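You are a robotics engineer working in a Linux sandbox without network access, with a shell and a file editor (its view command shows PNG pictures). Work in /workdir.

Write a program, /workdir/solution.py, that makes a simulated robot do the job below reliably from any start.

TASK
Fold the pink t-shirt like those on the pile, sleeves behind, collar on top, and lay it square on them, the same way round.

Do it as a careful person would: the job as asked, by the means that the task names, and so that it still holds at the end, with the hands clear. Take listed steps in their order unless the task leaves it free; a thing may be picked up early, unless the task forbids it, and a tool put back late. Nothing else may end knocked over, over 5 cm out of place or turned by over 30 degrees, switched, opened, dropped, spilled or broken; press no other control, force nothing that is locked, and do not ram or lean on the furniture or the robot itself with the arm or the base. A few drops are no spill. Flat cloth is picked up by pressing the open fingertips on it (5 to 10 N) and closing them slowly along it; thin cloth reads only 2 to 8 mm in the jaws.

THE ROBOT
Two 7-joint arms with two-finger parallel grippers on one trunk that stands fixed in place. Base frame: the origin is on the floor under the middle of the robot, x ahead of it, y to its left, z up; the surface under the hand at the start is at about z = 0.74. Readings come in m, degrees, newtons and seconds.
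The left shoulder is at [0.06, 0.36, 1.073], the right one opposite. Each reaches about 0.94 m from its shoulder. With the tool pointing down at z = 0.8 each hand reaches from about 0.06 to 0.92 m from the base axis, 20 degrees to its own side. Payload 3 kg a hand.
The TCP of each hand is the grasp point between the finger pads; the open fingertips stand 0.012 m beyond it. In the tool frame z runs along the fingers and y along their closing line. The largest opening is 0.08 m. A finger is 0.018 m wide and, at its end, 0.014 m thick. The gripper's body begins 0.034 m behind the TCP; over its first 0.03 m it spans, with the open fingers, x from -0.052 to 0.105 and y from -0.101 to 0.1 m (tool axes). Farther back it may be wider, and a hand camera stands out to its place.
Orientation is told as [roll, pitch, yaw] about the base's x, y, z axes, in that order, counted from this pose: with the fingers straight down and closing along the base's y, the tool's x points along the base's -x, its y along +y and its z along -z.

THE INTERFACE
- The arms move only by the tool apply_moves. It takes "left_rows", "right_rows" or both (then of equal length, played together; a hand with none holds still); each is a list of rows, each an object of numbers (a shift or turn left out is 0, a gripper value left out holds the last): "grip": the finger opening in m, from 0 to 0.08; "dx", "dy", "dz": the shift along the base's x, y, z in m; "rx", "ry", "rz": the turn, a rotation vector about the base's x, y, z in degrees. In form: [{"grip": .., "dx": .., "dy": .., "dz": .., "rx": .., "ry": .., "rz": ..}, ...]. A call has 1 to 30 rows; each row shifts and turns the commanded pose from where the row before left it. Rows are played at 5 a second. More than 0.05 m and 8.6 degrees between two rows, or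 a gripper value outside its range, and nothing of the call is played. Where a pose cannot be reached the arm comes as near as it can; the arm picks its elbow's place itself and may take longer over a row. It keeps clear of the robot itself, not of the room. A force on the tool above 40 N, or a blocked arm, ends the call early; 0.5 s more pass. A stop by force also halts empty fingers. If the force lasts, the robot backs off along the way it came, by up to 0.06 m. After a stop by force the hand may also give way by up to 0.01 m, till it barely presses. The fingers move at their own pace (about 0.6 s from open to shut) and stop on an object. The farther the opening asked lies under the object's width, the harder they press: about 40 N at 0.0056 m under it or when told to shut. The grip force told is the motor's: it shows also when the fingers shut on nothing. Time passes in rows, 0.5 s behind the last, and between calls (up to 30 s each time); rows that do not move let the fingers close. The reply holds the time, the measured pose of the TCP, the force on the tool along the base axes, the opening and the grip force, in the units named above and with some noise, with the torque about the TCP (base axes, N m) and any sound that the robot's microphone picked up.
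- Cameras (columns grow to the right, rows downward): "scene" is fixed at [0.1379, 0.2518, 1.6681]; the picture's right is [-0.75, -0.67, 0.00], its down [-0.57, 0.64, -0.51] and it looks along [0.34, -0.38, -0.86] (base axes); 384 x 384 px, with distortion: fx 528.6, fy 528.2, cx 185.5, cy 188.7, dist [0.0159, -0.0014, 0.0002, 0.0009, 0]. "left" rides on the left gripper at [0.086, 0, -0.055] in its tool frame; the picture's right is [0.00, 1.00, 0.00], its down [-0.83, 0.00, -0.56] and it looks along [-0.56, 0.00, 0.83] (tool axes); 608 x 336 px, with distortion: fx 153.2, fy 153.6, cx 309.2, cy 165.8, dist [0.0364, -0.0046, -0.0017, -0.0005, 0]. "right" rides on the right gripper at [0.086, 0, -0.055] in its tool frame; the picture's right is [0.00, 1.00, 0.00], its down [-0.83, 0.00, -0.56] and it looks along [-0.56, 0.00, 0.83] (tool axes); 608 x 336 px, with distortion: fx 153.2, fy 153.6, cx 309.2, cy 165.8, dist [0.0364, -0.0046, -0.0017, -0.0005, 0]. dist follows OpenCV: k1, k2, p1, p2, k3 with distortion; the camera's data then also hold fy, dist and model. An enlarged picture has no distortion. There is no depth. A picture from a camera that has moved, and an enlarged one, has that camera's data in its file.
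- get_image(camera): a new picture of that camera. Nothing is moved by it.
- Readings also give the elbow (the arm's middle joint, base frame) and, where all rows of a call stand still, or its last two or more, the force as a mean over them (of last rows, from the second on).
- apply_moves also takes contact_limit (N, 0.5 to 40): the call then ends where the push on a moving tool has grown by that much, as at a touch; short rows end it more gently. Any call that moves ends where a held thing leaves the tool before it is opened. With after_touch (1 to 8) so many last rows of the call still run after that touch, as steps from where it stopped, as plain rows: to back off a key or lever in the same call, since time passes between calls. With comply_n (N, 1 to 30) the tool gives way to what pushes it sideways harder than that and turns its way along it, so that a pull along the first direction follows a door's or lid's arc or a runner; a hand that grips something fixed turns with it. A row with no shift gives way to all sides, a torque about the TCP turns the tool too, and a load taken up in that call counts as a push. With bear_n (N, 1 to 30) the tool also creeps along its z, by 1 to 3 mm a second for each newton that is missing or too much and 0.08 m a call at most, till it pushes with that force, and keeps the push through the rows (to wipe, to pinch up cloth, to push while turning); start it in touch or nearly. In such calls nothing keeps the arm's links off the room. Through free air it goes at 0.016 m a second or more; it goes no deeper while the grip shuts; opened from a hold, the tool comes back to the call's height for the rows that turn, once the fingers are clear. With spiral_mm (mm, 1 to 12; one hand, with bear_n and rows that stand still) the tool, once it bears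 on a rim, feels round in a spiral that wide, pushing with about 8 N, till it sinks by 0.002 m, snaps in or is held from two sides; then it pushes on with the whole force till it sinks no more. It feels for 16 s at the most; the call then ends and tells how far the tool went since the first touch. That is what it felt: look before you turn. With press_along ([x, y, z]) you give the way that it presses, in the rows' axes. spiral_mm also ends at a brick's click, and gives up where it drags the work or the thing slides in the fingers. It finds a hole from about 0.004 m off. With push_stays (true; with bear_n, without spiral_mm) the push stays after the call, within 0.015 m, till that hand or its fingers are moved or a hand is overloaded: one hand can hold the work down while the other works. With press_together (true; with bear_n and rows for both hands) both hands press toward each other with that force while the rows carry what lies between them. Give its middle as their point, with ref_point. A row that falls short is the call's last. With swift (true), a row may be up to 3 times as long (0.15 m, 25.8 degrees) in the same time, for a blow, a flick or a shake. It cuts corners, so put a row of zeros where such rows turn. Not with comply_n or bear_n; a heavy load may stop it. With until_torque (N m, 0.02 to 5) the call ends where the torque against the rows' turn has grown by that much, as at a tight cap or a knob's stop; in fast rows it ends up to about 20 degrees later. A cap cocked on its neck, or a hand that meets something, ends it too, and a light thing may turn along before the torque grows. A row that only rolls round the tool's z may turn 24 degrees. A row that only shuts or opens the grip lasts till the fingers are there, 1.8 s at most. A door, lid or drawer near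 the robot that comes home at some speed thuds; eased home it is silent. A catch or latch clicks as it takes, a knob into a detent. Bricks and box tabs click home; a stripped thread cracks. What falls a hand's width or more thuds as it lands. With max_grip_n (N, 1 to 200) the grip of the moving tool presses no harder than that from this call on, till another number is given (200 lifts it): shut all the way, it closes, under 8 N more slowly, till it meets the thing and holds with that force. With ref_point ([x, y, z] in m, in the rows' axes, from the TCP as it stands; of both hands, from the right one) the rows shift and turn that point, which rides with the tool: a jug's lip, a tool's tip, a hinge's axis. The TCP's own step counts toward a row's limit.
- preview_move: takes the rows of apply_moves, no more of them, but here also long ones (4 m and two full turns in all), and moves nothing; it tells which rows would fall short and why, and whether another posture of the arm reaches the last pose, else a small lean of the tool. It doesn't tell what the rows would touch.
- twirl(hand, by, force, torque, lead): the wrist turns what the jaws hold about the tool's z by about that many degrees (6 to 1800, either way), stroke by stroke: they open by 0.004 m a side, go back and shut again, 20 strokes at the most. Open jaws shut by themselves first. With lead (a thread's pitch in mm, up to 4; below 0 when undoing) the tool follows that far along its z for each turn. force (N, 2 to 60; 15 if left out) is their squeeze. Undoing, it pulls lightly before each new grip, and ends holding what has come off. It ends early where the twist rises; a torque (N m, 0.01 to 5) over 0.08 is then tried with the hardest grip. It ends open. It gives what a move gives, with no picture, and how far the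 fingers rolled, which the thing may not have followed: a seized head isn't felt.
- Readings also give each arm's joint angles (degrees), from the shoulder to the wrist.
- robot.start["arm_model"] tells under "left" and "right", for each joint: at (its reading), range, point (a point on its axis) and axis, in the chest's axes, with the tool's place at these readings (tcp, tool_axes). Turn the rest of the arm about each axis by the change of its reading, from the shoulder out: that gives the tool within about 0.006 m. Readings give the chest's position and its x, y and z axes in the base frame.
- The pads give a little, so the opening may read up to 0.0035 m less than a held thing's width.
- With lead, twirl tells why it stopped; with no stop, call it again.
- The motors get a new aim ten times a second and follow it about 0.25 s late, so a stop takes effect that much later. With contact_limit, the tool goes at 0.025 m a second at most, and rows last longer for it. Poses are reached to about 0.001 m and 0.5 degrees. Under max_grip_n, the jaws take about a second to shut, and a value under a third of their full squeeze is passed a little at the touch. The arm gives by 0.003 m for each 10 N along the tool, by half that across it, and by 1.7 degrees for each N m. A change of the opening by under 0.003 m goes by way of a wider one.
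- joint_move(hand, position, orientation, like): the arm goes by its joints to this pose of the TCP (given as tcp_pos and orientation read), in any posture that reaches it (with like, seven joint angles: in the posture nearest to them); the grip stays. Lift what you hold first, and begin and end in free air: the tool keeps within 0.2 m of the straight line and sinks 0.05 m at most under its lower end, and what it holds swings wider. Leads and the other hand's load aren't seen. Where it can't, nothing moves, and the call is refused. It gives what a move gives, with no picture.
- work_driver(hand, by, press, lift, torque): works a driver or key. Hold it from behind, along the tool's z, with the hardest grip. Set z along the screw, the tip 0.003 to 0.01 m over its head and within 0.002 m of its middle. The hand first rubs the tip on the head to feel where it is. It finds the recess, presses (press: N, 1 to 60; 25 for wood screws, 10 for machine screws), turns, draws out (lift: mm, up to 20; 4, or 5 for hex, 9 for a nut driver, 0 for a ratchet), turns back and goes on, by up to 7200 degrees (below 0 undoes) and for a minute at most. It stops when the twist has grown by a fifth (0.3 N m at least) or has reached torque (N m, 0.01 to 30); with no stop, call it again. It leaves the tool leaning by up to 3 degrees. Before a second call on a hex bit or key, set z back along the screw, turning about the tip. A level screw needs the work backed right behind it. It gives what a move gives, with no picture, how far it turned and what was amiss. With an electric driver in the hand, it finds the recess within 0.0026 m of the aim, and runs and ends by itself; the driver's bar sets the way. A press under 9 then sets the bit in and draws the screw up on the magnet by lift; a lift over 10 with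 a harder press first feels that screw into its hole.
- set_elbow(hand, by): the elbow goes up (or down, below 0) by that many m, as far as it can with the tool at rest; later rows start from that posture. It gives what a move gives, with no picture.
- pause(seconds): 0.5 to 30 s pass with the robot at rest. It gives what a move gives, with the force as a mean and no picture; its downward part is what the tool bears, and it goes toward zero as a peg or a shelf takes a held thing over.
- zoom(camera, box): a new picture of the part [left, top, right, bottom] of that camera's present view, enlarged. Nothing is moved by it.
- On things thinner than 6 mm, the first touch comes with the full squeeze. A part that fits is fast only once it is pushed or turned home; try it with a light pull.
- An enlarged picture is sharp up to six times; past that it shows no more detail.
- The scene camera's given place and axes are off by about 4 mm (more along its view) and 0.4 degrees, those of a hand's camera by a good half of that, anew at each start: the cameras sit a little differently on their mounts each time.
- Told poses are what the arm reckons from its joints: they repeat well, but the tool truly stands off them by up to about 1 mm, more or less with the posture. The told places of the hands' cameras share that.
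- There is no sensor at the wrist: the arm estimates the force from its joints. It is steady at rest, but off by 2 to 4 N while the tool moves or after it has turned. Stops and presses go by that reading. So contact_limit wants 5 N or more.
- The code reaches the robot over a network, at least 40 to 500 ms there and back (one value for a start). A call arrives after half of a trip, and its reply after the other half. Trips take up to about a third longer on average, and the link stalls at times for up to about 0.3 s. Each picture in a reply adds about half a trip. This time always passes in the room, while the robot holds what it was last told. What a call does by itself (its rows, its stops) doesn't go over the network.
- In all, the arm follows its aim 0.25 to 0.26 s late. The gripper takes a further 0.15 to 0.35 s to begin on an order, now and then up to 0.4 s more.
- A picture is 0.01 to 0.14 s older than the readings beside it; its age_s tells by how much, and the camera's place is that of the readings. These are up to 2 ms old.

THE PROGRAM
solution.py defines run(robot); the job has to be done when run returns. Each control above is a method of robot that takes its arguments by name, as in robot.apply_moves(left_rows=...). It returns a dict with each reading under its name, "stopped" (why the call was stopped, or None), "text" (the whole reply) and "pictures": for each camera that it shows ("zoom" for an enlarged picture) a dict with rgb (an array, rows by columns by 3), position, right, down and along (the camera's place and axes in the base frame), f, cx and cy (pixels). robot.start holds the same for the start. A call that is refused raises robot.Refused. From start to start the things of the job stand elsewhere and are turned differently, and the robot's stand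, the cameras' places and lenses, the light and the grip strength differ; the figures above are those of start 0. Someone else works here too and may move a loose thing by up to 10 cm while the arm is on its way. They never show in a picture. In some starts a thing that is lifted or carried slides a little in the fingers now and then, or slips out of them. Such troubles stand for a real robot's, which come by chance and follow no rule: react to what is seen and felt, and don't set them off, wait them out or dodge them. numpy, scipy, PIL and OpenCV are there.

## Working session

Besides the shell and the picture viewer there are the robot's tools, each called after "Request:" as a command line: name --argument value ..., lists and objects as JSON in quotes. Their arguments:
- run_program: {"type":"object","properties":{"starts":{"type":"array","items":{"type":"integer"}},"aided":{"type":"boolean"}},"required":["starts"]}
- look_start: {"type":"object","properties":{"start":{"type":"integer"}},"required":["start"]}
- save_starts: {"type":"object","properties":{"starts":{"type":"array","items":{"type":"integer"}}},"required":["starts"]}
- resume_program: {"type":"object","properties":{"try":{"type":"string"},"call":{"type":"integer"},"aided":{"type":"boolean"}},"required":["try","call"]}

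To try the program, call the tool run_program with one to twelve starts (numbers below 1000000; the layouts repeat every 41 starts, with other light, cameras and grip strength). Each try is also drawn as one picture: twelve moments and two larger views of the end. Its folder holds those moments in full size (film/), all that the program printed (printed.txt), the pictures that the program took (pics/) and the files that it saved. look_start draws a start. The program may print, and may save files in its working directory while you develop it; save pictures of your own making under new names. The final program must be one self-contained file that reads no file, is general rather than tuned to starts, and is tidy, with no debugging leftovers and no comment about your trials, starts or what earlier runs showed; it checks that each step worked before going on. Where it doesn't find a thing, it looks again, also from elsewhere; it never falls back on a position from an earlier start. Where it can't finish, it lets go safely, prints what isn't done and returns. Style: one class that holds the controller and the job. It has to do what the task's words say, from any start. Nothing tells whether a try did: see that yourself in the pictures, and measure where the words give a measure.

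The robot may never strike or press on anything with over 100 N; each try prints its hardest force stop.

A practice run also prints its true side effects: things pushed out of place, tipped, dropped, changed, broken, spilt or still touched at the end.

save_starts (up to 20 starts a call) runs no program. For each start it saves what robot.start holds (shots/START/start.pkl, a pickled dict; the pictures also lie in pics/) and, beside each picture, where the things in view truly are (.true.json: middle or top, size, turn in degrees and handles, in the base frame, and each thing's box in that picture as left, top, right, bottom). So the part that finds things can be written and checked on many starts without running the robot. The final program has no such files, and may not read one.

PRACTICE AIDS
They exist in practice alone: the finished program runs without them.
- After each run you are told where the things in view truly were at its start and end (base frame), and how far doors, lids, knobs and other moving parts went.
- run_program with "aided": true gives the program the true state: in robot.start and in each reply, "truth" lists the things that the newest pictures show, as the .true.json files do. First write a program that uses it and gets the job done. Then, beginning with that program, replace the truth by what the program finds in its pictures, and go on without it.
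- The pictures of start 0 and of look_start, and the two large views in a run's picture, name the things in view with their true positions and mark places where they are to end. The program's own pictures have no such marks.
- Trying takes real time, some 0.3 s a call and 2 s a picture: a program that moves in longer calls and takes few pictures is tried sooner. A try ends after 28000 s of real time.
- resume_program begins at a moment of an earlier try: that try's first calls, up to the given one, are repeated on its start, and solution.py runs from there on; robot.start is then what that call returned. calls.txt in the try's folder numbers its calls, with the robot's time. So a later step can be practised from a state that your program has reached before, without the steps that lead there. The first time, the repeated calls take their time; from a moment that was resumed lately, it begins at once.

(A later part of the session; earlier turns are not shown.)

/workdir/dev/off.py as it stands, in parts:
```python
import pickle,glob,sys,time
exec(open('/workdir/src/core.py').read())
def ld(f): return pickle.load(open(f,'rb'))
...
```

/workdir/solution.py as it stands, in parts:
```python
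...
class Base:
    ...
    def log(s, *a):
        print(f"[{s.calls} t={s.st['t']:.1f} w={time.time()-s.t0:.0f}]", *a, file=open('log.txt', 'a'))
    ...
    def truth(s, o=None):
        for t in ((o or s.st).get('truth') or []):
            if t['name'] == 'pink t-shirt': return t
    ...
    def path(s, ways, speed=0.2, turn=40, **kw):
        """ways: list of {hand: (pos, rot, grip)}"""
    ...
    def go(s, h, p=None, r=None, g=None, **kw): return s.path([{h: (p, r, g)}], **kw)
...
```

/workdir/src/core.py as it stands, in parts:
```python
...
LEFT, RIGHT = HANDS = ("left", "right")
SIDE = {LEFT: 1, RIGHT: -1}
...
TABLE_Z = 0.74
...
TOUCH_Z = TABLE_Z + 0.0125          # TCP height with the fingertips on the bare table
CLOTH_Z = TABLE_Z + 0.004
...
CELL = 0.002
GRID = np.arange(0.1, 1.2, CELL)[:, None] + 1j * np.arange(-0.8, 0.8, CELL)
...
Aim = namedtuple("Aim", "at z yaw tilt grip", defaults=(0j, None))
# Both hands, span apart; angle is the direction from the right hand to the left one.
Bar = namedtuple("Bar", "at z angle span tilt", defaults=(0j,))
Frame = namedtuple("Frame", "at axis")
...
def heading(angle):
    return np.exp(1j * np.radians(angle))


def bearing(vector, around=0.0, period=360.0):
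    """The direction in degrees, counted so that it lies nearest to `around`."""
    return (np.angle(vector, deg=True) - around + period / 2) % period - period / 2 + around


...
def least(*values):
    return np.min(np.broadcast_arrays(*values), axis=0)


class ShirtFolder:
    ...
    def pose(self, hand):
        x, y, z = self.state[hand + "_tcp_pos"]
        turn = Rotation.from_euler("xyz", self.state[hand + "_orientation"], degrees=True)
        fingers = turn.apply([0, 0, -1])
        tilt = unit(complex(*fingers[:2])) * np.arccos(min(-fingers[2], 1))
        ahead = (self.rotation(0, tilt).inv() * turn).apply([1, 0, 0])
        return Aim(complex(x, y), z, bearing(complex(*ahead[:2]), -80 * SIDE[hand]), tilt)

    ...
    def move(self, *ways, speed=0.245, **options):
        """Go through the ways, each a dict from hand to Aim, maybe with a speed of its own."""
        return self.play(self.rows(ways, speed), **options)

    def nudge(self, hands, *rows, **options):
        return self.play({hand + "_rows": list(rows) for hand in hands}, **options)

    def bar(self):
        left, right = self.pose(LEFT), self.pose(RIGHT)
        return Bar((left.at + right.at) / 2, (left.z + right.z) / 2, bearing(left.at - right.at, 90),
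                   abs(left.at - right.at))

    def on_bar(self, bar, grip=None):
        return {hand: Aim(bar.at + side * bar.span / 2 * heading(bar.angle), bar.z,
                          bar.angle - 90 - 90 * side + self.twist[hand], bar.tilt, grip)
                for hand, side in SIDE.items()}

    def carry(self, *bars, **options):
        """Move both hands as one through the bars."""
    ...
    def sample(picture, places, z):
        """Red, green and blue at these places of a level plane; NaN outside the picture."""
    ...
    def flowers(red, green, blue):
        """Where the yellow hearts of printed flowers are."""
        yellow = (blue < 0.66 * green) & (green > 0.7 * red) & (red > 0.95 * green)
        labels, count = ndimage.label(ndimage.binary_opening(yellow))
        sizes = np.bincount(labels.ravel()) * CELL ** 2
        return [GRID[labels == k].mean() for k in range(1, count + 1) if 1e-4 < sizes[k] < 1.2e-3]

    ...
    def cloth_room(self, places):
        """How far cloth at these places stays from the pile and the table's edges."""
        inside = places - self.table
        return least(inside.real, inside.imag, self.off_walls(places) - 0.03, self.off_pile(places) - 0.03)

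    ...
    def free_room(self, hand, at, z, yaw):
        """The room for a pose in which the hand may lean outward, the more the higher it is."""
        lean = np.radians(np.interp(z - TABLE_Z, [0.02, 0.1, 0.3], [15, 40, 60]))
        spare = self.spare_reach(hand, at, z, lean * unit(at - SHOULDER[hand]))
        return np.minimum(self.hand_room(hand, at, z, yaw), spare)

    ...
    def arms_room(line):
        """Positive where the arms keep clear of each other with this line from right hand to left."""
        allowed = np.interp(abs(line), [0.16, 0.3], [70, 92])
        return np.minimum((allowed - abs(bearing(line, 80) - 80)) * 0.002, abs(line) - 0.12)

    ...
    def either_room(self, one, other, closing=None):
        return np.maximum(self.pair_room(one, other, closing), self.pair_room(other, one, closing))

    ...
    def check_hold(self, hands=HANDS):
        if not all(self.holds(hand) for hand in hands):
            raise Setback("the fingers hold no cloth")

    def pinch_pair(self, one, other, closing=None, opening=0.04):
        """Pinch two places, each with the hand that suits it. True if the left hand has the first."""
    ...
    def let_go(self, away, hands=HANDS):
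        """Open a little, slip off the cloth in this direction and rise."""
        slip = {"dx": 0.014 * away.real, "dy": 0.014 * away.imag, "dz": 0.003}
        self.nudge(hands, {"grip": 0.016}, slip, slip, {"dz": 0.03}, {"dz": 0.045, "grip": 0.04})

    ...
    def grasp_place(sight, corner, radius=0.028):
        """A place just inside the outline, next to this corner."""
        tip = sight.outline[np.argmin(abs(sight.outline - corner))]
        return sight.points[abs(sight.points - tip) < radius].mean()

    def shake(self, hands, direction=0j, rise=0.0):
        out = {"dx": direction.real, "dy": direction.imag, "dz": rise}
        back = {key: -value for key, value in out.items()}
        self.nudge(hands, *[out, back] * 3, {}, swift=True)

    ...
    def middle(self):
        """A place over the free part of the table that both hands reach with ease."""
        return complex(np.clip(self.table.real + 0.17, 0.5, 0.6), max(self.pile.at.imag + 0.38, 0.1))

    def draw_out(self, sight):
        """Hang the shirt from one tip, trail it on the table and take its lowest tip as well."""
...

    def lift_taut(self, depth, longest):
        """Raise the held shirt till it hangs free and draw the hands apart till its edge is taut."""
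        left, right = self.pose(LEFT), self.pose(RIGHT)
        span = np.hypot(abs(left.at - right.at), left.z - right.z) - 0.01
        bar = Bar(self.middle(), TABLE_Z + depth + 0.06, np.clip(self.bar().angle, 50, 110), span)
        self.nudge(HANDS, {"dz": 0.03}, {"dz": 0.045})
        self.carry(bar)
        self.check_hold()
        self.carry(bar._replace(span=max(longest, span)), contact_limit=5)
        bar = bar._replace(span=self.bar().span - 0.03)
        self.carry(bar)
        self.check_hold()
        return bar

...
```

View /workdir/m.png

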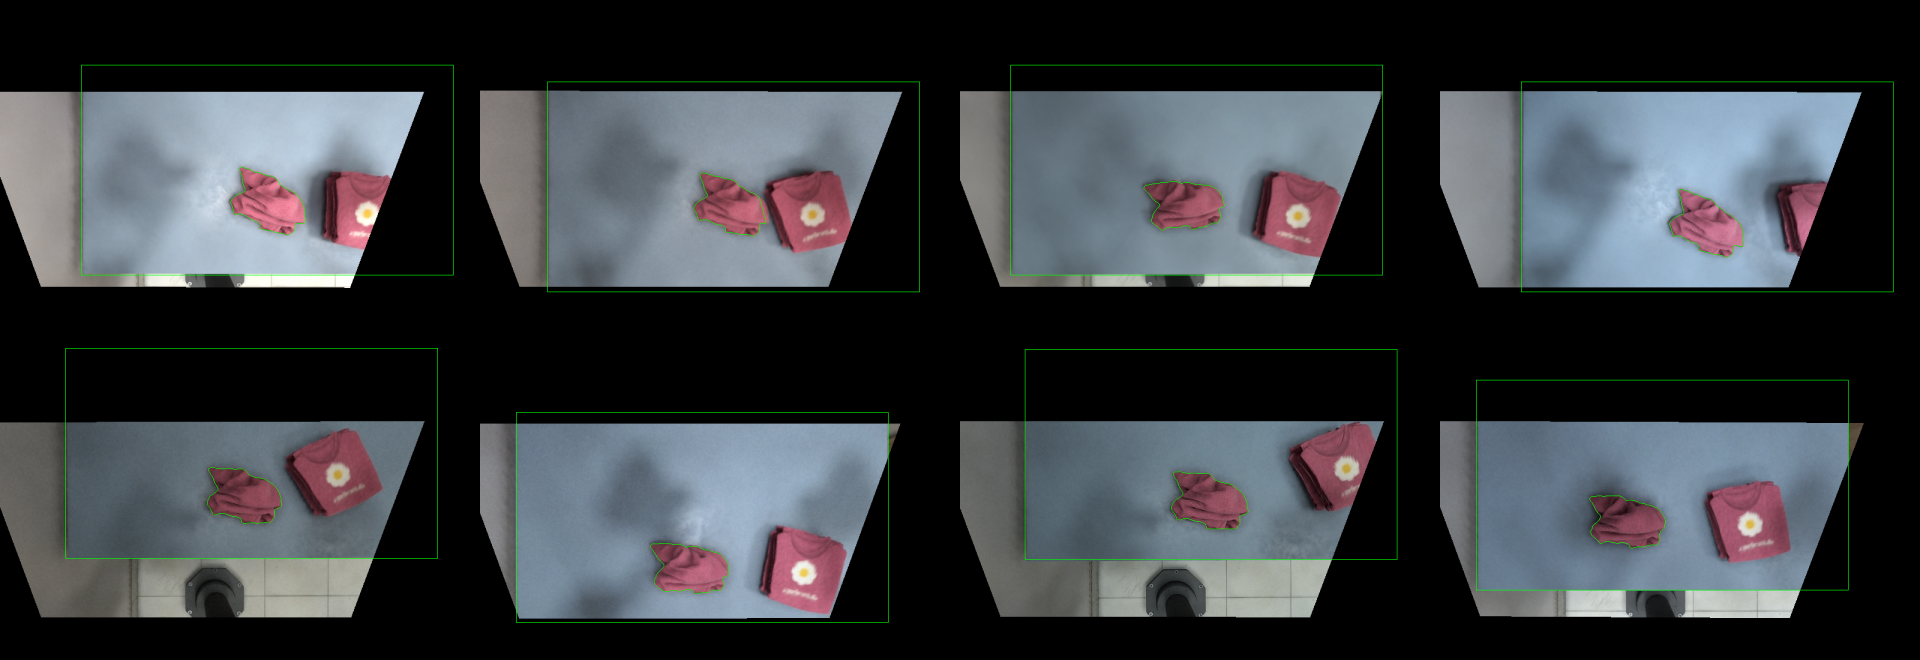

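```bash
cd /workdir; python3 - <<'E'
s=open('src/core.py').read()
s=s.replace('''Bar = namedtuple("Bar", "at z angle span tilt", defaults=(0j,))''','''# The left hand is higher by slant.
Bar = namedtuple("Bar", "at z angle span slant tilt", defaults=(0.0, 0j))''')
s=s.replace("abs(left.at - right.at))\n\n    def on_bar","abs(left.at - right.at), left.z - right.z)\n\n    def on_bar")
s=s.replace("heading(bar.angle), bar.z,\n","heading(bar.angle), bar.z + side * bar.slant / 2,\n")
i=s.index("    def lift_taut")
s=s[:i]+'''    def lift_taut(self, depth, longest, slant=0.0):
        """Raise the held shirt till it hangs free and draw the hands apart till its edge is taut."""
        start = self.bar()
        span = np.sqrt(start.span ** 2 + start.slant ** 2 - slant ** 2) - 0.005
        bar = Bar(self.middle(), TABLE_Z + depth + 0.07, np.clip(start.angle, 50, 110), span, slant)
        self.nudge(HANDS, {"dz": 0.03}, {"dz": 0.045})
        self.carry(bar)
        self.check_hold()
        self.carry(bar._replace(span=max(longest, span + 0.01)), contact_limit=5)
        self.note("taut", span, self.bar().span)
        bar = bar._replace(span=self.bar().span - 0.03)
        self.carry(bar)
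        self.after_taut(bar)
        self.check_hold()
        return bar

    def plan_lay(self, bar, shape, pairs, sides=(1, -1)):
        """Where to lay the hanging shirt down: the hands' last Bar and the way they drag it.

        shape and pairs (to be pinched next) are told along that bar and back from it.
        """
        depth = shape.imag.max()
        x, y, angle, side = (part.ravel() for part in np.meshgrid(
            np.arange(0.28, 0.92, 0.02), np.arange(-0.15, 0.5, 0.025), np.arange(0, 171, 7.5), sides))
        at, along = x + 1j * y, heading(angle)
        drag = side * 1j * along

        def laid(point):
            return at + point.real * along - point.imag * drag

        hands = least(self.arms_room(bar.span * along), *(
            self.free_room(hand, laid(SIDE[hand] * bar.span / 2 + 1j * back),
                           TABLE_Z + max(back, 0.025) + max(SIDE[hand] * bar.slant, 0), angle - 90 - 90 * SIDE[hand])
            for hand in HANDS for back in (0 if bar.slant else -0.025, depth / 2, depth + 0.02)))
        cloth = least(*(self.cloth_room(laid(point)) for point in shape))
        score = 8 * np.minimum(hands, 0) + np.minimum(hands, 0.02) + 2 * np.minimum(cloth, 0.03)
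        for one, other in pairs:
            score += 0.6 * np.minimum(self.either_room(laid(one), laid(other)), 0.04)
        score -= 0.05 * abs(laid(shape.mean()) - self.middle()) + 2e-4 * abs(angle - 80)
        best = np.argmax(score)
        self.note("lay", at[best], angle[best], side[best], hands[best], cloth[best])
        return bar._replace(at=at[best], z=TOUCH_Z + 0.013 + abs(bar.slant) / 2, angle=angle[best]), drag[best]

    def lay(self, end, drag, depth):
        """Lower the shirt on a slope, so that it trails out flat."""
        slope = [(depth + 0.02, depth + 0.02, 0), (0.1, 0.07, 15), (0.04, 0.015, 25), (0, 0, 25)]
        self.carry(*(end._replace(at=end.at - back * drag, z=end.z + height, tilt=-drag * np.radians(lean))
                     for back, height, lean in slope), speed=0.2)
        self.check_hold()

    def turn_over(self, hinges, radii, outward, start_angles, rest):
        """Swing the held edge over the hinge line, bring it down `rest` above the table and let go."""
        ways = []
        for share in np.linspace(0, 1, 8)[1:]:
            way = {}
            for hand in HANDS:
                angle = np.radians(start_angles[hand] + (180 - start_angles[hand]) * share)
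                way[hand] = Aim(hinges[hand] + outward * radii[hand] * np.cos(angle),
                                TOUCH_Z + rest * angle / np.pi + 0.78 * radii[hand] * np.sin(angle),
                                self.pose(hand).yaw, outward * np.radians(25) * max(2 * share - 1, -0.3))
            ways.append(way)
        self.move(*ways, speed=0.16)
        self.check_hold()
        self.let_go(-outward)

    def lay_by_side(self, hem, sleeve, sides=(1, -1)):
        """Hang the shirt from a hem corner and the sleeve above it, lay it face down and fold that side in."""
        collar = -1 if self.pinch_pair(hem, sleeve) else 1
        upper, lower = HANDS[::collar]
        bar = self.lift_taut(0.46, 0.38, collar * 0.08)
        shape = np.array([-0.18, 0.29, 0.31, 0.17, -0.18]) * collar + 1j * np.array([0.05, 0.05, 0.21, 0.41, 0.33])
        for _ in range(2):
            end, drag = self.plan_lay(bar, shape, [(shape[3] - 0.02j, shape[4] - 0.015j)], sides)
            self.lay(end, drag, 0.41)
            red, green, blue = self.sample(self.photograph(upper), GRID, CLOTH_Z)
            chest = self.pose(upper).at - 0.16 * drag
            if not any(abs(at - chest) < 0.09 for at in self.flowers(red, green, blue)):
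                break
            self.note("face up")
            sides = [-round((drag / (1j * heading(end.angle))).real)]
            self.carry(end._replace(at=end.at - 0.15 * drag, z=bar.z - 0.2), bar)
        hinges = {hand: self.pose(hand).at - 0.05 * drag for hand in HANDS}
        self.turn_over(hinges, {upper: 0.125, lower: 0.048}, drag, {upper: 65, lower: 20}, 0.015)

    def note(self, *a):
        pass
'''
open('src/core.py','w').write(s)
E
cat > src/dev.py <<'E'


import time, pickle, traceback
class Spy:
    def __init__(s, r): s.r = r; s.start = r.start; s.Refused = r.Refused; s.calls = 0; s.truth = None; s.t = r.start.get('t', 0)
    def __getattr__(s, n):
        def f(**k):
            o = getattr(s.r, n)(**k); s.calls += 1; s.t = o.get('t', s.t)
            for t in o.get('truth') or []:
                if t['name'] == 'pink t-shirt': s.truth = t
            for p in o['pictures'].values(): p['truth'] = o.get('truth')
            if n != 'preview_move' and (o['stopped'] or 'out of reach' in o['text']): s.log('STOP', (o['stopped'] or '')[:110], [l for l in o['text'].split('\n') if 'reach' in l])
            return o
        return f
class Dev(ShirtFolder):
    def __init__(s, robot):
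        super().__init__(Spy(robot)); s.t0 = time.time(); s.n = 0; s.robot.log = s.note
        if 'left_tcp_pos' not in s.state: s.state = s.robot.pause(seconds=0.5)
    def note(s, *a):
        f = lambda x: np.round(x, 3) if isinstance(x, (float, complex, np.ndarray)) else x
        print(f"[{s.robot.calls} t={s.robot.t:.0f} w={time.time()-s.t0:.0f}]", *map(f, a), file=open('log.txt', 'a'))
    def st(s, tag):
        t = s.state
        s.note(tag, *[f"{h[0]}:{np.round(t[h+'_tcp_pos'],4).tolist()} {[round(v) for v in t[h+'_orientation']]} q{[round(v) for v in t[h+'_joint angles'][0:3:2]]} F{[round(v) for v in t[h+'_wrist_force']]} o={t[h+'_opening']}".replace(', ', ',') for h in HANDS])
    def tr(s, tag):
        t = s.robot.truth
        if t: s.note(tag, 'OC', str(t['own_corners']).replace(' ', ''), 'N', t['neck'], 'top', t['top_z'], 'open', t['lies_open'])
    def photograph(s, hand, *a):
        p = super().photograph(hand, *a); s.n += 1; name = f'v{s.n:02d}_{traceback.extract_stack()[-2].name.strip("<>").replace("listcomp","survey")}_{hand[0]}'
        p['table'] = s.table; p['pile'] = s.pile and tuple(s.pile); p['call'] = s.robot.calls
        cv2.imwrite(name + '.png', p['rgb'][..., ::-1]); pickle.dump(p, open(name + '.pkl', 'wb')); return p
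    def survey(s, *a):
        o = super().survey(*a); s.note(f'survey v{s.n-1:02d}', 'area', len(o.points) * CELL ** 2, 'table', s.table, 'pile', s.pile.at, float(bearing(s.pile.axis))); s.tr(' '); return o
    def pinch(s, *a, **k):
        try: super().pinch(*a, **k)
        finally: s.st('pinch'); s.tr(' ')
E
cat > src/j1.py <<'E'
class J(Dev):
    def after_lift(s):
        s.tr('hang')
        if s.var: s.shake([LEFT], *((0.07,) if s.var == 1 else (0j, -0.08))); s.tr('shaken')
    def after_taut(s, bar):
        s.st('taut'); s.tr(' ')
        if s.var: s.shake(HANDS, *((0.06j * heading(bar.angle),) if s.var == 1 else (0j, 0.08))); s.tr('shaken')
    def job(s):
        sight = s.survey(); s.var = round(s.robot.truth['centre'][0] * 1000) % 3; s.note('var', s.var); hs = 0
        while s.robot.t < 100 and hs < 2:
            oc = np.array([complex(*c[:2]) for c in s.robot.truth['own_corners']])
            free = [abs(sight.outline - c).min() < 0.02 and (abs(sight.points - c) < 0.04).sum() * CELL ** 2 < 0.45 * np.pi * 0.04 ** 2 for c in oc]
            g = [s.grasp_place(sight, c) for c in oc]
            ok = [(i, j) for i, j, d in ((0, 3, 0.29), (1, 2, 0.29), (0, 1, 0.2), (2, 3, 0.2), (0, 3, 0.18), (1, 2, 0.18)) if free[i] and free[j] and abs(oc[i] - oc[j]) > d and s.robot.truth['lies_open'] > 0.3]
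            s.note('free', free, [(p, round(float(s.either_room(g[p[0]], g[p[1]])), 3)) for p in ok])
            ok = [p for p in ok if s.either_room(g[p[0]], g[p[1]]) > -0.02]
            try:
                if ok and sum(ok[0]) == 3:
                    s.lay_by_side(g[ok[0][0]], g[ok[0][1]]); hs += 1
                else:
                    if ok: s.pinch_pair(g[ok[0][0]], g[ok[0][1]]); D, lo = (0.47, 0.35) if ok[0] == (0, 1) else (0.35, 0.5)
                    else: s.draw_out(sight); D, lo = 0.37, 0.58
                    bar = s.lift_taut(D, lo); w = bar.span / 2
                    shape = np.array([-w, w, 0.2 + D * 1j, -0.2 + D * 1j])
                    end, drag = s.plan_lay(bar, shape, [(0.18 + 0.32j, -0.18 + 0.32j)]); s.lay(end, drag, D); s.let_go(drag)
            except Setback as e:
                s.note('SETBACK', e); s.st(' '); s.nudge(HANDS, {'grip': 0.06}); s.move({h: s.pose(h)._replace(z=max(s.pose(h).z, 0.9)) for h in HANDS})
            sight = s.survey()
def run(robot): J(robot).job()
E
cat src/core.py src/dev.py src/j1.py > solution.py
cat > dev/fake.py <<'E'
# kinematic dry run to catch coding errors
import pickle,sys,os,numpy as np
from scipy.spatial.transform import Rotation as Rot
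ld=lambda f: pickle.load(open(f,'rb'))
class R:
    class Refused(Exception): pass
    def __init__(s,pl,pr):
        s.start=ld('/workdir/shots/0/start.pkl'); s.s=dict(s.start); s.s.update(pictures={},stopped=None,text=''); s.p={'left':[ld(f) for f in pl],'right':[ld(pr)]}; s.k={'left':0,'right':0}
    def apply_moves(s,**k):
        for h in('left','right'):
            rows=k.get(h+'_rows',[]); assert len(rows)<=30
            for r in rows:
                assert all(isinstance(v,(float,int)) for v in r.values()),r
                d=np.array([r.get(a,0) for a in('dx','dy','dz')]); w=np.array([r.get(a,0) for a in('rx','ry','rz')]); m=3 if k.get('swift') else 1
                assert np.linalg.norm(d)<=.05*m and np.linalg.norm(w)<=8.6*m,r
                s.s[h+'_tcp_pos']=(s.s[h+'_tcp_pos']+d).tolist(); s.s[h+'_orientation']=(Rot.from_rotvec(w,degrees=True)*Rot.from_euler('xyz',s.s[h+'_orientation'],degrees=True)).as_euler('xyz',degrees=True).tolist()
                if 'grip' in r: s.s[h+'_opening']=max(r['grip'],.003)
        s.s['t']+=.7+.2*max(len(k.get(h+'_rows',[])) for h in('left','right')); return dict(s.s)
    def preview_move(s,**k): return dict(stopped=None,text='every row is in reach',pictures={})
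    def pause(s,**k): return dict(s.s)
    joint_move=set_elbow=pause
    def zoom(s,camera,box):
        p=dict(s.p[camera][s.k[camera]%len(s.p[camera])]); s.k[camera]+=1; return dict(stopped=None,text='',pictures={'zoom':p},truth=p['truth'])
r=R([os.path.abspath(f) for f in sys.argv[2:]],os.path.abspath(sys.argv[1])); os.system('rm -rf /tmp/fk; mkdir /tmp/fk'); os.chdir('/tmp/fk'); g={}; exec(compile(open('/workdir/solution.py').read(),'/workdir/solution.py','exec'),g)
try: g['run'](r)
finally: os.system('cut -c1-200 log.txt | grep -v " OC " | tail -40')
E
python3 dev/fake.py runs/014_start2/v04_zright.pkl runs/014_start2/v03_zleft.pkl runs/007_start3/v02*.pkl runs/005_start3/v02*.pkl
```

```text
[3 t=2 w=0] survey v01 area 0.034 table (0.226-0.712j) pile (0.472-0.436j) 7.0
[3 t=2 w=0] var 2
[3 t=2 w=0] free [np.True_, np.False_, np.False_, np.False_] []
[6 t=7 w=0] pinch l:[0.556,-0.0078,0.7533] [0,0,-46] q[2,0] F[0,0,0] o=0.003 r:[0.57,-0.3,1.27] [0,13,0] q[15,5] F[0,0,0] o=0.08
[13 t=22 w=0] pinch l:[0.5,0.37,0.98] [0,0,-90] q[2,0] F[0,0,0] o=0.003 r:[0.408,-0.1869,0.7533] [0,0,81] q[15,5] F[0,0,0] o=0.003
[16 t=26 w=0] taut 0.603 0.613
[17 t=27 w=0] taut l:[0.5475,0.3877,1.18] [0,0,-99] q[2,0] F[0,0,0] o=0.003 r:[0.4525,-0.1877,1.18] [0,0,81] q[15,5] F[0,0,0] o=0.003
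[18 t=29 w=0] lay (0.4+0.1j) 90.0 1 0.006 0.106
[23 t=40 w=1] survey v04 area 0.122 table (0.226-0.712j) pile (0.472-0.436j) 7.0
[23 t=40 w=1] free [np.False_, np.False_, np.False_, np.False_] []
[26 t=45 w=1] pinch l:[0.3378,-0.0905,0.7533] [0,0,-16] q[2,0] F[0,0,0] o=0.003 r:[0.57,-0.42,1.27] [0,19,0] q[15,5] F[0,0,0] o=0.08
[33 t=60 w=1] pinch l:[0.5,0.37,0.98] [0,0,-90] q[2,0] F[0,0,0] o=0.003 r:[0.408,-0.1869,0.7533] [0,0,81] q[15,5] F[0,0,0] o=0.003
[36 t=64 w=1] taut 0.603 0.613
[37 t=65 w=1] taut l:[0.5475,0.3877,1.18] [0,0,-99] q[2,0] F[0,0,0] o=0.003 r:[0.4525,-0.1877,1.18] [0,0,81] q[15,5] F[0,0,0] o=0.003
[38 t=67 w=1] lay (0.4+0.1j) 90.0 1 0.006 0.106
[43 t=78 w=1] survey v07 area 0.105 table (0.226-0.712j) pile (0.472-0.436j) 7.0
[43 t=78 w=1] free [np.False_, np.False_, np.False_, np.False_] []
[46 t=85 w=1] pinch l:[0.2711,-0.0129,0.7533] [0,0,-160] q[2,0] F[0,0,0] o=0.003 r:[0.57,-0.42,1.27] [0,19,0] q[15,5] F[0,0,0] o=0.08
[53 t=100 w=1] pinch l:[0.5,0.37,0.98] [0,0,-90] q[2,0] F[0,0,0] o=0.003 r:[0.408,-0.1869,0.7533] [0,0,81] q[15,5] F[0,0,0] o=0.003
[56 t=104 w=1] taut 0.603 0.613
[57 t=105 w=1] taut l:[0.5475,0.3877,1.18] [0,0,-99] q[2,0] F[0,0,0] o=0.003 r:[0.4525,-0.1877,1.18] [0,0,81] q[15,5] F[0,0,0] o=0.003
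[58 t=107 w=1] lay (0.4+0.1j) 90.0 1 0.006 0.106
[63 t=117 w=1] survey v10 area 0.034 table (0.226-0.712j) pile (0.472-0.436j) 7.0
```

```bash
cd /workdir; (cat src/core.py src/dev.py src/j1.py; echo "
def run(r):
    j=J(r); j.var=1; j.survey(); j.lay_by_side(0.4+0.0j,0.55+0.3j); j.st('end'); j.survey()") > solution.py; python3 dev/fake.py runs/014_start2/v04_zright.pkl runs/014_start2/v03_zleft.pkl runs/012_start3/v01*.pkl; cat src/core.py src/dev.py src/j1.py > solution.py
```

```text
[3 t=2 w=0] survey v01 area 0.034 table (0.226-0.712j) pile (0.472-0.436j) 7.0
[6 t=8 w=0] pinch l:[0.55,0.3,0.7533] [0,0,-117] q[2,0] F[0,0,0] o=0.003 r:[0.4,0.0,0.7533] [0,0,63] q[15,5] F[0,0,0] o=0.003
[9 t=13 w=0] taut 0.321 0.38
[10 t=14 w=0] taut l:[0.5783,0.2565,1.31] [0,0,-117] q[2,0] F[0,0,0] o=0.003 r:[0.4217,-0.0565,1.23] [0,0,63] q[15,5] F[0,0,0] o=0.003
[11 t=16 w=0] lay (0.78+0.025j) 90.0 -1 0.016 0.144
[15 t=26 w=0] end l:[0.577,0.2,0.8485] [25,0,-90] q[2,0] F[0,0,0] o=0.04 r:[0.654,-0.15,0.8485] [-25,0,90] q[15,5] F[0,0,0] o=0.04
[18 t=29 w=1] survey v04 area 0.034 table (0.226-0.712j) pile (0.472-0.436j) 7.0
```

Request:
run_program --starts '[0,1,2,3,4,5,6,7,8,9,10,11]' --aided true

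```text
start 0: the program ran to its end; ended at 140 s after 57 calls; force stops 0; side effects: none; picture: runs/016_start0/film.png
truly, at the start (base frame, m): pink t-shirt middle [0.51, 0.083, 0.765], its own corners (two of the hem, then the upper outer ends) [[0.428, 0.056, 0.742], [0.518, 0.051, 0.754], [0.459, 0.171, 0.741], [0.517, 0.008, 0.741]], the middle of its top edge [0.547, 0.186, 0.743], 19% lying open; folded pink t-shirt middle [0.464, -0.249, 0.792], turned -76.0 degrees; folded pink t-shirt middle [0.47, -0.249, 0.771], turned -75.0 degrees; folded pink t-shirt middle [0.475, -0.242, 0.75], turned -78.0 degrees
truly, at the end (base frame, m): pink t-shirt middle [0.638, 0.116, 0.747], its own corners (two of the hem, then the upper outer ends) [[0.74, 0.406, 0.745], [0.495, 0.253, 0.748], [0.582, -0.075, 0.745], [0.476, 0.171, 0.748]], the middle of its top edge [0.624, -0.068, 0.758], 53% lying open

start 1: the program ran to its end; ended at 115 s after 38 calls; force stops 0; side effects: none; picture: runs/016_start1/film.png
truly, at the start (base frame, m): pink t-shirt middle [0.474, 0.058, 0.765], its own corners (two of the hem, then the upper outer ends) [[0.396, 0.022, 0.742], [0.486, 0.027, 0.754], [0.412, 0.139, 0.741], [0.49, -0.015, 0.741]], the middle of its top edge [0.498, 0.165, 0.743], 19% lying open; folded pink t-shirt middle [0.459, -0.338, 0.792], turned -80.0 degrees; folded pink t-shirt middle [0.465, -0.338, 0.771], turned -79.0 degrees; folded pink t-shirt middle [0.47, -0.331, 0.75], turned -82.0 degrees
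truly, at the end (base frame, m): pink t-shirt middle [0.549, 0.104, 0.746], its own corners (two of the hem, then the upper outer ends) [[0.576, -0.171, 0.742], [0.466, -0.104, 0.757], [0.547, 0.246, 0.753], [0.798, 0.156, 0.747]], the middle of its top edge [0.567, 0.319, 0.743], 72% lying open

start 2: the program ran to its end; ended at 134 s after 59 calls; force stops 0; side effects: none; picture: runs/016_start2/film.png
truly, at the start (base frame, m): pink t-shirt middle [0.449, -0.088, 0.765], its own corners (two of the hem, then the upper outer ends) [[0.365, -0.072, 0.742], [0.441, -0.12, 0.754], [0.446, 0.014, 0.741], [0.42, -0.157, 0.741]], the middle of its top edge [0.531, -0.015, 0.743], 19% lying open; folded pink t-shirt middle [0.475, -0.436, 0.792], turned -83.0 degrees; folded pink t-shirt middle [0.481, -0.436, 0.771], turned -82.0 degrees; folded pink t-shirt middle [0.486, -0.431, 0.75], turned -85.0 degrees
truly, at the end (base frame, m): pink t-shirt middle [0.532, 0.125, 0.748], its own corners (two of the hem, then the upper outer ends) [[0.746, 0.242, 0.755], [0.79, 0.094, 0.742], [0.498, -0.109, 0.741], [0.389, 0.111, 0.761]], the middle of its top edge [0.371, 0.077, 0.754], 67% lying open

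start 3: the program ran to its end; ended at 109 s after 44 calls; force stops 0; side effects: none; picture: runs/016_start3/film.png
truly, at the start (base frame, m): pink t-shirt middle [0.455, 0.027, 0.765], its own corners (two of the hem, then the upper outer ends) [[0.372, 0.051, 0.742], [0.444, -0.004, 0.754], [0.462, 0.129, 0.741], [0.419, -0.039, 0.741]], the middle of its top edge [0.544, 0.092, 0.743], 19% lying open; folded pink t-shirt middle [0.422, -0.373, 0.792], turned -82.0 degrees; folded pink t-shirt middle [0.428, -0.374, 0.771], turned -80.0 degrees; folded pink t-shirt middle [0.433, -0.367, 0.75], turned -83.0 degrees
truly, at the end (base frame, m): pink t-shirt middle [0.454, 0.117, 0.747], its own corners (two of the hem, then the upper outer ends) [[0.405, 0.427, 0.75], [0.566, 0.143, 0.762], [0.333, -0.102, 0.76], [0.64, 0.203, 0.741]], the middle of its top edge [0.535, -0.042, 0.748], 56% lying open

start 4: the program ran to its end; ended at 125 s after 55 calls; force stops 0; side effects: none; picture: runs/016_start4/film.png
truly, at the start (base frame, m): pink t-shirt middle [0.683, 0.035, 0.765], its own corners (two of the hem, then the upper outer ends) [[0.598, 0.023, 0.742], [0.686, 0.002, 0.754], [0.647, 0.13, 0.741], [0.678, -0.04, 0.741]], the middle of its top edge [0.737, 0.131, 0.743], 19% lying open; folded pink t-shirt middle [0.621, -0.265, 0.792], turned -68.0 degrees; folded pink t-shirt middle [0.628, -0.271, 0.771], turned -67.0 degrees; folded pink t-shirt middle [0.631, -0.262, 0.75], turned -70.0 degrees
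truly, at the end (base frame, m): pink t-shirt middle [0.676, 0.2, 0.748], its own corners (two of the hem, then the upper outer ends) [[0.718, -0.057, 0.748], [0.513, -0.009, 0.742], [0.489, 0.329, 0.748], [0.721, 0.327, 0.76]], the middle of its top edge [0.715, 0.353, 0.742], 69% lying open

start 5: the program ran to its end; ended at 111 s after 38 calls; force stops 0; side effects: none; picture: runs/016_start5/film.png
truly, at the start (base frame, m): pink t-shirt middle [0.565, 0.033, 0.765], its own corners (two of the hem, then the upper outer ends) [[0.482, 0.011, 0.742], [0.571, 0.001, 0.754], [0.518, 0.124, 0.741], [0.568, -0.042, 0.741]], the middle of its top edge [0.607, 0.134, 0.743], 19% lying open; folded pink t-shirt middle [0.561, -0.294, 0.792], turned -70.0 degrees; folded pink t-shirt middle [0.568, -0.299, 0.771], turned -69.0 degrees; folded pink t-shirt middle [0.571, -0.289, 0.75], turned -71.0 degrees
truly, at the end (base frame, m): pink t-shirt middle [0.616, 0.154, 0.746], its own corners (two of the hem, then the upper outer ends) [[0.49, -0.106, 0.743], [0.683, -0.065, 0.752], [0.648, 0.295, 0.758], [0.402, 0.238, 0.741]], the middle of its top edge [0.641, 0.353, 0.742], 73% lying open

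start 6: the program crashed; ended at 46 s after 20 calls; force stops 0; side effects: none; picture: runs/016_start6/film.png
truly, at the start (base frame, m): pink t-shirt middle [0.636, -0.014, 0.765], its own corners (two of the hem, then the upper outer ends) [[0.55, -0.018, 0.742], [0.635, -0.047, 0.754], [0.61, 0.084, 0.741], [0.623, -0.088, 0.741]], the middle of its top edge [0.699, 0.075, 0.743], 19% lying open; folded pink t-shirt middle [0.704, -0.287, 0.792], turned -62.0 degrees; folded pink t-shirt middle [0.709, -0.292, 0.771], turned -61.0 degrees; folded pink t-shirt middle [0.712, -0.284, 0.75], turned -64.0 degrees
truly, at the end (base frame, m): pink t-shirt middle [0.577, 0.177, 0.747], its own corners (two of the hem, then the upper outer ends) [[0.473, -0.125, 0.751], [0.666, -0.001, 0.742], [0.707, 0.378, 0.751], [0.702, 0.172, 0.747]], the middle of its top edge [0.518, 0.384, 0.747], 56% lying open; folded pink t-shirt middle [0.704, -0.287, 0.792], turned -62.0 degrees; folded pink t-shirt middle [0.709, -0.292, 0.771], turned -61.0 degrees; folded pink t-shirt middle [0.712, -0.284, 0.75], turned -64.0 degrees
Traceback (most recent call last):
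  File "solution.py", line 566, in job
    end, drag = s.plan_lay(bar, shape, [(0.18 + 0.32j, -0.18 + 0.32j)]); s.lay(end, drag, D); s.let_go(drag)
                                                                                              ~~~~~~~~^^^^^^
  File "solution.py", line 372, in let_go
    self.nudge(hands, {"grip": 0.016}, slip, slip, {"dz": 0.03}, {"dz": 0.045, "grip": 0.04})
    ~~~~~~~~~~^^^^^^^^^^^^^^^^^^^^^^^^^^^^^^^^^^^^^^^^^^^^^^^^^^^^^^^^^^^^^^^^^^^^^^^^^^^^^^^
  File "solution.py", line 145, in nudge
    return self.play({hand + "_rows": list(rows) for hand in hands}, **options)
           ~~~~~~~~~^^^^^^^^^^^^^^^^^^^^^^^^^^^^^^^^^^^^^^^^^^^^^^^^^^^^^^^^^^^
  File "solution.py", line 137, in play
    raise Setback(stopped or "a pose was out of reach")
<run_path>.Setback: a pose was out of reach

During handling of the above exception, another exception occurred:

Traceback (most recent call last):
  File "solution.py", line 570, in run
    def run(robot): J(robot).job()
                    ~~~~~~~~~~~~^^
  File "solution.py", line 568, in job
    s.note('SETBACK', e); s.st(' '); s.nudge(HANDS, {'grip': 0.06}); s.move({h: s.pose(h)._replace(z=max(s.pose(h).z, 0.9)) for h in HANDS})
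                                                                     ~~~~~~^^^^^^^^^^^^^^^^^^^^^^^^^^^^^^^^^^^^^^^^^^^^^^^^^^^^^^^^^^^^^^^^^
  File "solution.py", line 142, in move
    return self.play(self.rows(ways, speed), **options)
           ~~~~~~~~~^^^^^^^^^^^^^^^^^^^^^^^^^^^^^^^^^^^
  File "solution.py", line 137, in play
    raise Setback(stopped or "a pose was out of reach")
<run_path>.Setback: a pose was out of reach

start 7: the program ran to its end; ended at 103 s after 38 calls; force stops 0; side effects: none; picture: runs/016_start7/film.png
truly, at the start (base frame, m): pink t-shirt middle [0.408, 0.096, 0.765], its own corners (two of the hem, then the upper outer ends) [[0.324, 0.077, 0.742], [0.413, 0.063, 0.754], [0.364, 0.188, 0.741], [0.408, 0.021, 0.741]], the middle of its top edge [0.453, 0.196, 0.743], 19% lying open; folded pink t-shirt middle [0.41, -0.244, 0.792], turned -104.0 degrees; folded pink t-shirt middle [0.41, -0.259, 0.771], turned -103.0 degrees; folded pink t-shirt middle [0.417, -0.252, 0.75], turned -105.0 degrees
truly, at the end (base frame, m): pink t-shirt middle [0.539, 0.306, 0.745], its own corners (two of the hem, then the upper outer ends) [[0.617, 0.014, 0.742], [0.424, 0.1, 0.758], [0.56, 0.444, 0.753], [0.774, 0.337, 0.741]], the middle of its top edge [0.575, 0.521, 0.742], 75% lying open

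start 8: the program ran to its end; ended at 109 s after 49 calls; force stops 0; side effects: none; picture: runs/016_start8/film.png
truly, at the start (base frame, m): pink t-shirt middle [0.621, -0.025, 0.765], its own corners (two of the hem, then the upper outer ends) [[0.535, -0.027, 0.742], [0.619, -0.058, 0.754], [0.597, 0.074, 0.741], [0.606, -0.099, 0.741]], the middle of its top edge [0.686, 0.063, 0.743], 19% lying open; folded pink t-shirt middle [0.72, -0.419, 0.792], turned -66.0 degrees; folded pink t-shirt middle [0.726, -0.424, 0.771], turned -65.0 degrees; folded pink t-shirt middle [0.729, -0.416, 0.75], turned -67.0 degrees
truly, at the end (base frame, m): pink t-shirt middle [0.656, 0.107, 0.748], its own corners (two of the hem, then the upper outer ends) [[0.496, -0.13, 0.743], [0.696, -0.124, 0.745], [0.689, 0.242, 0.759], [0.527, 0.205, 0.741]], the middle of its top edge [0.692, 0.24, 0.742], 66% lying open

start 9: the program ran to its end; ended at 107 s after 41 calls; force stops 0; side effects: none; picture: runs/016_start9/film.png
truly, at the start (base frame, m): pink t-shirt middle [0.559, 0.174, 0.765], its own corners (two of the hem, then the upper outer ends) [[0.475, 0.159, 0.742], [0.563, 0.141, 0.754], [0.521, 0.268, 0.741], [0.556, 0.099, 0.741]], the middle of its top edge [0.611, 0.271, 0.743], 19% lying open; folded pink t-shirt middle [0.558, -0.197, 0.792], turned -77.0 degrees; folded pink t-shirt middle [0.564, -0.197, 0.771], turned -76.0 degrees; folded pink t-shirt middle [0.569, -0.19, 0.75], turned -79.0 degrees
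truly, at the end (base frame, m): pink t-shirt middle [0.547, 0.339, 0.747], its own corners (two of the hem, then the upper outer ends) [[0.576, 0.067, 0.742], [0.423, 0.132, 0.757], [0.558, 0.466, 0.761], [0.781, 0.376, 0.741]], the middle of its top edge [0.593, 0.5, 0.757], 71% lying open

start 10: the program crashed; ended at 89 s after 36 calls; force stops 0; side effects: none; picture: runs/016_start10/film.png
truly, at the start (base frame, m): pink t-shirt middle [0.517, -0.093, 0.765], its own corners (two of the hem, then the upper outer ends) [[0.433, -0.077, 0.742], [0.509, -0.125, 0.754], [0.515, 0.009, 0.741], [0.488, -0.162, 0.741]], the middle of its top edge [0.599, -0.02, 0.743], 19% lying open; folded pink t-shirt middle [0.496, -0.379, 0.792], turned -96.0 degrees; folded pink t-shirt middle [0.497, -0.39, 0.771], turned -95.0 degrees; folded pink t-shirt middle [0.503, -0.387, 0.75], turned -98.0 degrees
truly, at the end (base frame, m): pink t-shirt middle [0.547, 0.105, 0.745], its own corners (two of the hem, then the upper outer ends) [[0.558, -0.173, 0.742], [0.424, -0.091, 0.757], [0.532, 0.274, 0.755], [0.81, 0.132, 0.744]], the middle of its top edge [0.598, 0.316, 0.742], 78% lying open; folded pink t-shirt middle [0.496, -0.379, 0.792], turned -96.0 degrees; folded pink t-shirt middle [0.497, -0.39, 0.771], turned -95.0 degrees; folded pink t-shirt middle [0.503, -0.387, 0.75], turned -98.0 degrees
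Traceback (most recent call last):
  File "solution.py", line 560, in job
    s.lay_by_side(g[ok[0][0]], g[ok[0][1]]); hs += 1
    ~~~~~~~~~~~~~^^^^^^^^^^^^^^^^^^^^^^^^^^
  File "solution.py", line 502, in lay_by_side
    self.turn_over(hinges, {upper: 0.125, lower: 0.048}, drag, {upper: 65, lower: 20}, 0.015)
    ~~~~~~~~~~~~~~^^^^^^^^^^^^^^^^^^^^^^^^^^^^^^^^^^^^^^^^^^^^^^^^^^^^^^^^^^^^^^^^^^^^^^^^^^^
  File "solution.py", line 481, in turn_over
    self.move(*ways, speed=0.16)
    ~~~~~~~~~^^^^^^^^^^^^^^^^^^^
  File "solution.py", line 142, in move
    return self.play(self.rows(ways, speed), **options)
           ~~~~~~~~~^^^^^^^^^^^^^^^^^^^^^^^^^^^^^^^^^^^
  File "solution.py", line 137, in play
    raise Setback(stopped or "a pose was out of reach")
<run_path>.Setback: a pose was out of reach

During handling of the above exception, another exception occurred:

Traceback (most recent call last):
  File "solution.py", line 570, in run
    def run(robot): J(robot).job()
                    ~~~~~~~~~~~~^^
  File "solution.py", line 568, in job
    s.note('SETBACK', e); s.st(' '); s.nudge(HANDS, {'grip': 0.06}); s.move({h: s.pose(h)._replace(z=max(s.pose(h).z, 0.9)) for h in HANDS})
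                                                                     ~~~~~~^^^^^^^^^^^^^^^^^^^^^^^^^^^^^^^^^^^^^^^^^^^^^^^^^^^^^^^^^^^^^^^^^
  File "solution.py", line 142, in move
    return self.play(self.rows(ways, speed), **options)
           ~~~~~~~~~^^^^^^^^^^^^^^^^^^^^^^^^^^^^^^^^^^^
  File "solution.py", line 137, in play
    raise Setback(stopped or "a pose was out of reach")
<run_path>.Setback: a pose was out of reach

start 11: the program crashed; ended at 102 s after 39 calls; force stops 0; side effects: none; picture: runs/016_start11/film.png
truly, at the start (base frame, m): pink t-shirt middle [0.506, -0.038, 0.765], its own corners (two of the hem, then the upper outer ends) [[0.421, -0.03, 0.742], [0.501, -0.07, 0.754], [0.494, 0.064, 0.741], [0.484, -0.109, 0.741]], the middle of its top edge [0.581, 0.043, 0.743], 19% lying open; folded pink t-shirt middle [0.494, -0.271, 0.792], turned -74.0 degrees; folded pink t-shirt middle [0.5, -0.272, 0.771], turned -73.0 degrees; folded pink t-shirt middle [0.504, -0.264, 0.75], turned -76.0 degrees
truly, at the end (base frame, m): pink t-shirt middle [0.556, 0.122, 0.748], its own corners (two of the hem, then the upper outer ends) [[0.322, 0.007, 0.742], [0.337, 0.117, 0.753], [0.608, 0.302, 0.741], [0.692, -0.078, 0.742]], the middle of its top edge [0.761, 0.192, 0.742], 66% lying open
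Traceback (most recent call last):
  File "solution.py", line 570, in run
    def run(robot): J(robot).job()
                    ~~~~~~~~~~~~^^
  File "solution.py", line 569, in job
    sight = s.survey()
  File "solution.py", line 538, in survey
    o = super().survey(*a); s.note(f'survey v{s.n-1:02d}', 'area', len(o.points) * CELL ** 2, 'table', s.table, 'pile', s.pile.at, float(bearing(s.pile.axis))); s.tr(' '); return o
  File "solution.py", line 263, in survey
    self.move({LEFT: self.viewpoint(0.17 + shift), RIGHT: self.viewpoint(over_pile + shift)})
    ~~~~~~~~~^^^^^^^^^^^^^^^^^^^^^^^^^^^^^^^^^^^^^^^^^^^^^^^^^^^^^^^^^^^^^^^^^^^^^^^^^^^^^^^^
  File "solution.py", line 142, in move
    return self.play(self.rows(ways, speed), **options)
           ~~~~~~~~~^^^^^^^^^^^^^^^^^^^^^^^^^^^^^^^^^^^
  File "solution.py", line 137, in play
    raise Setback(stopped or "a pose was out of reach")
<run_path>.Setback: stopped in row 2 (left hand): the arm was blocked; the commanded pose is now the measured one
```

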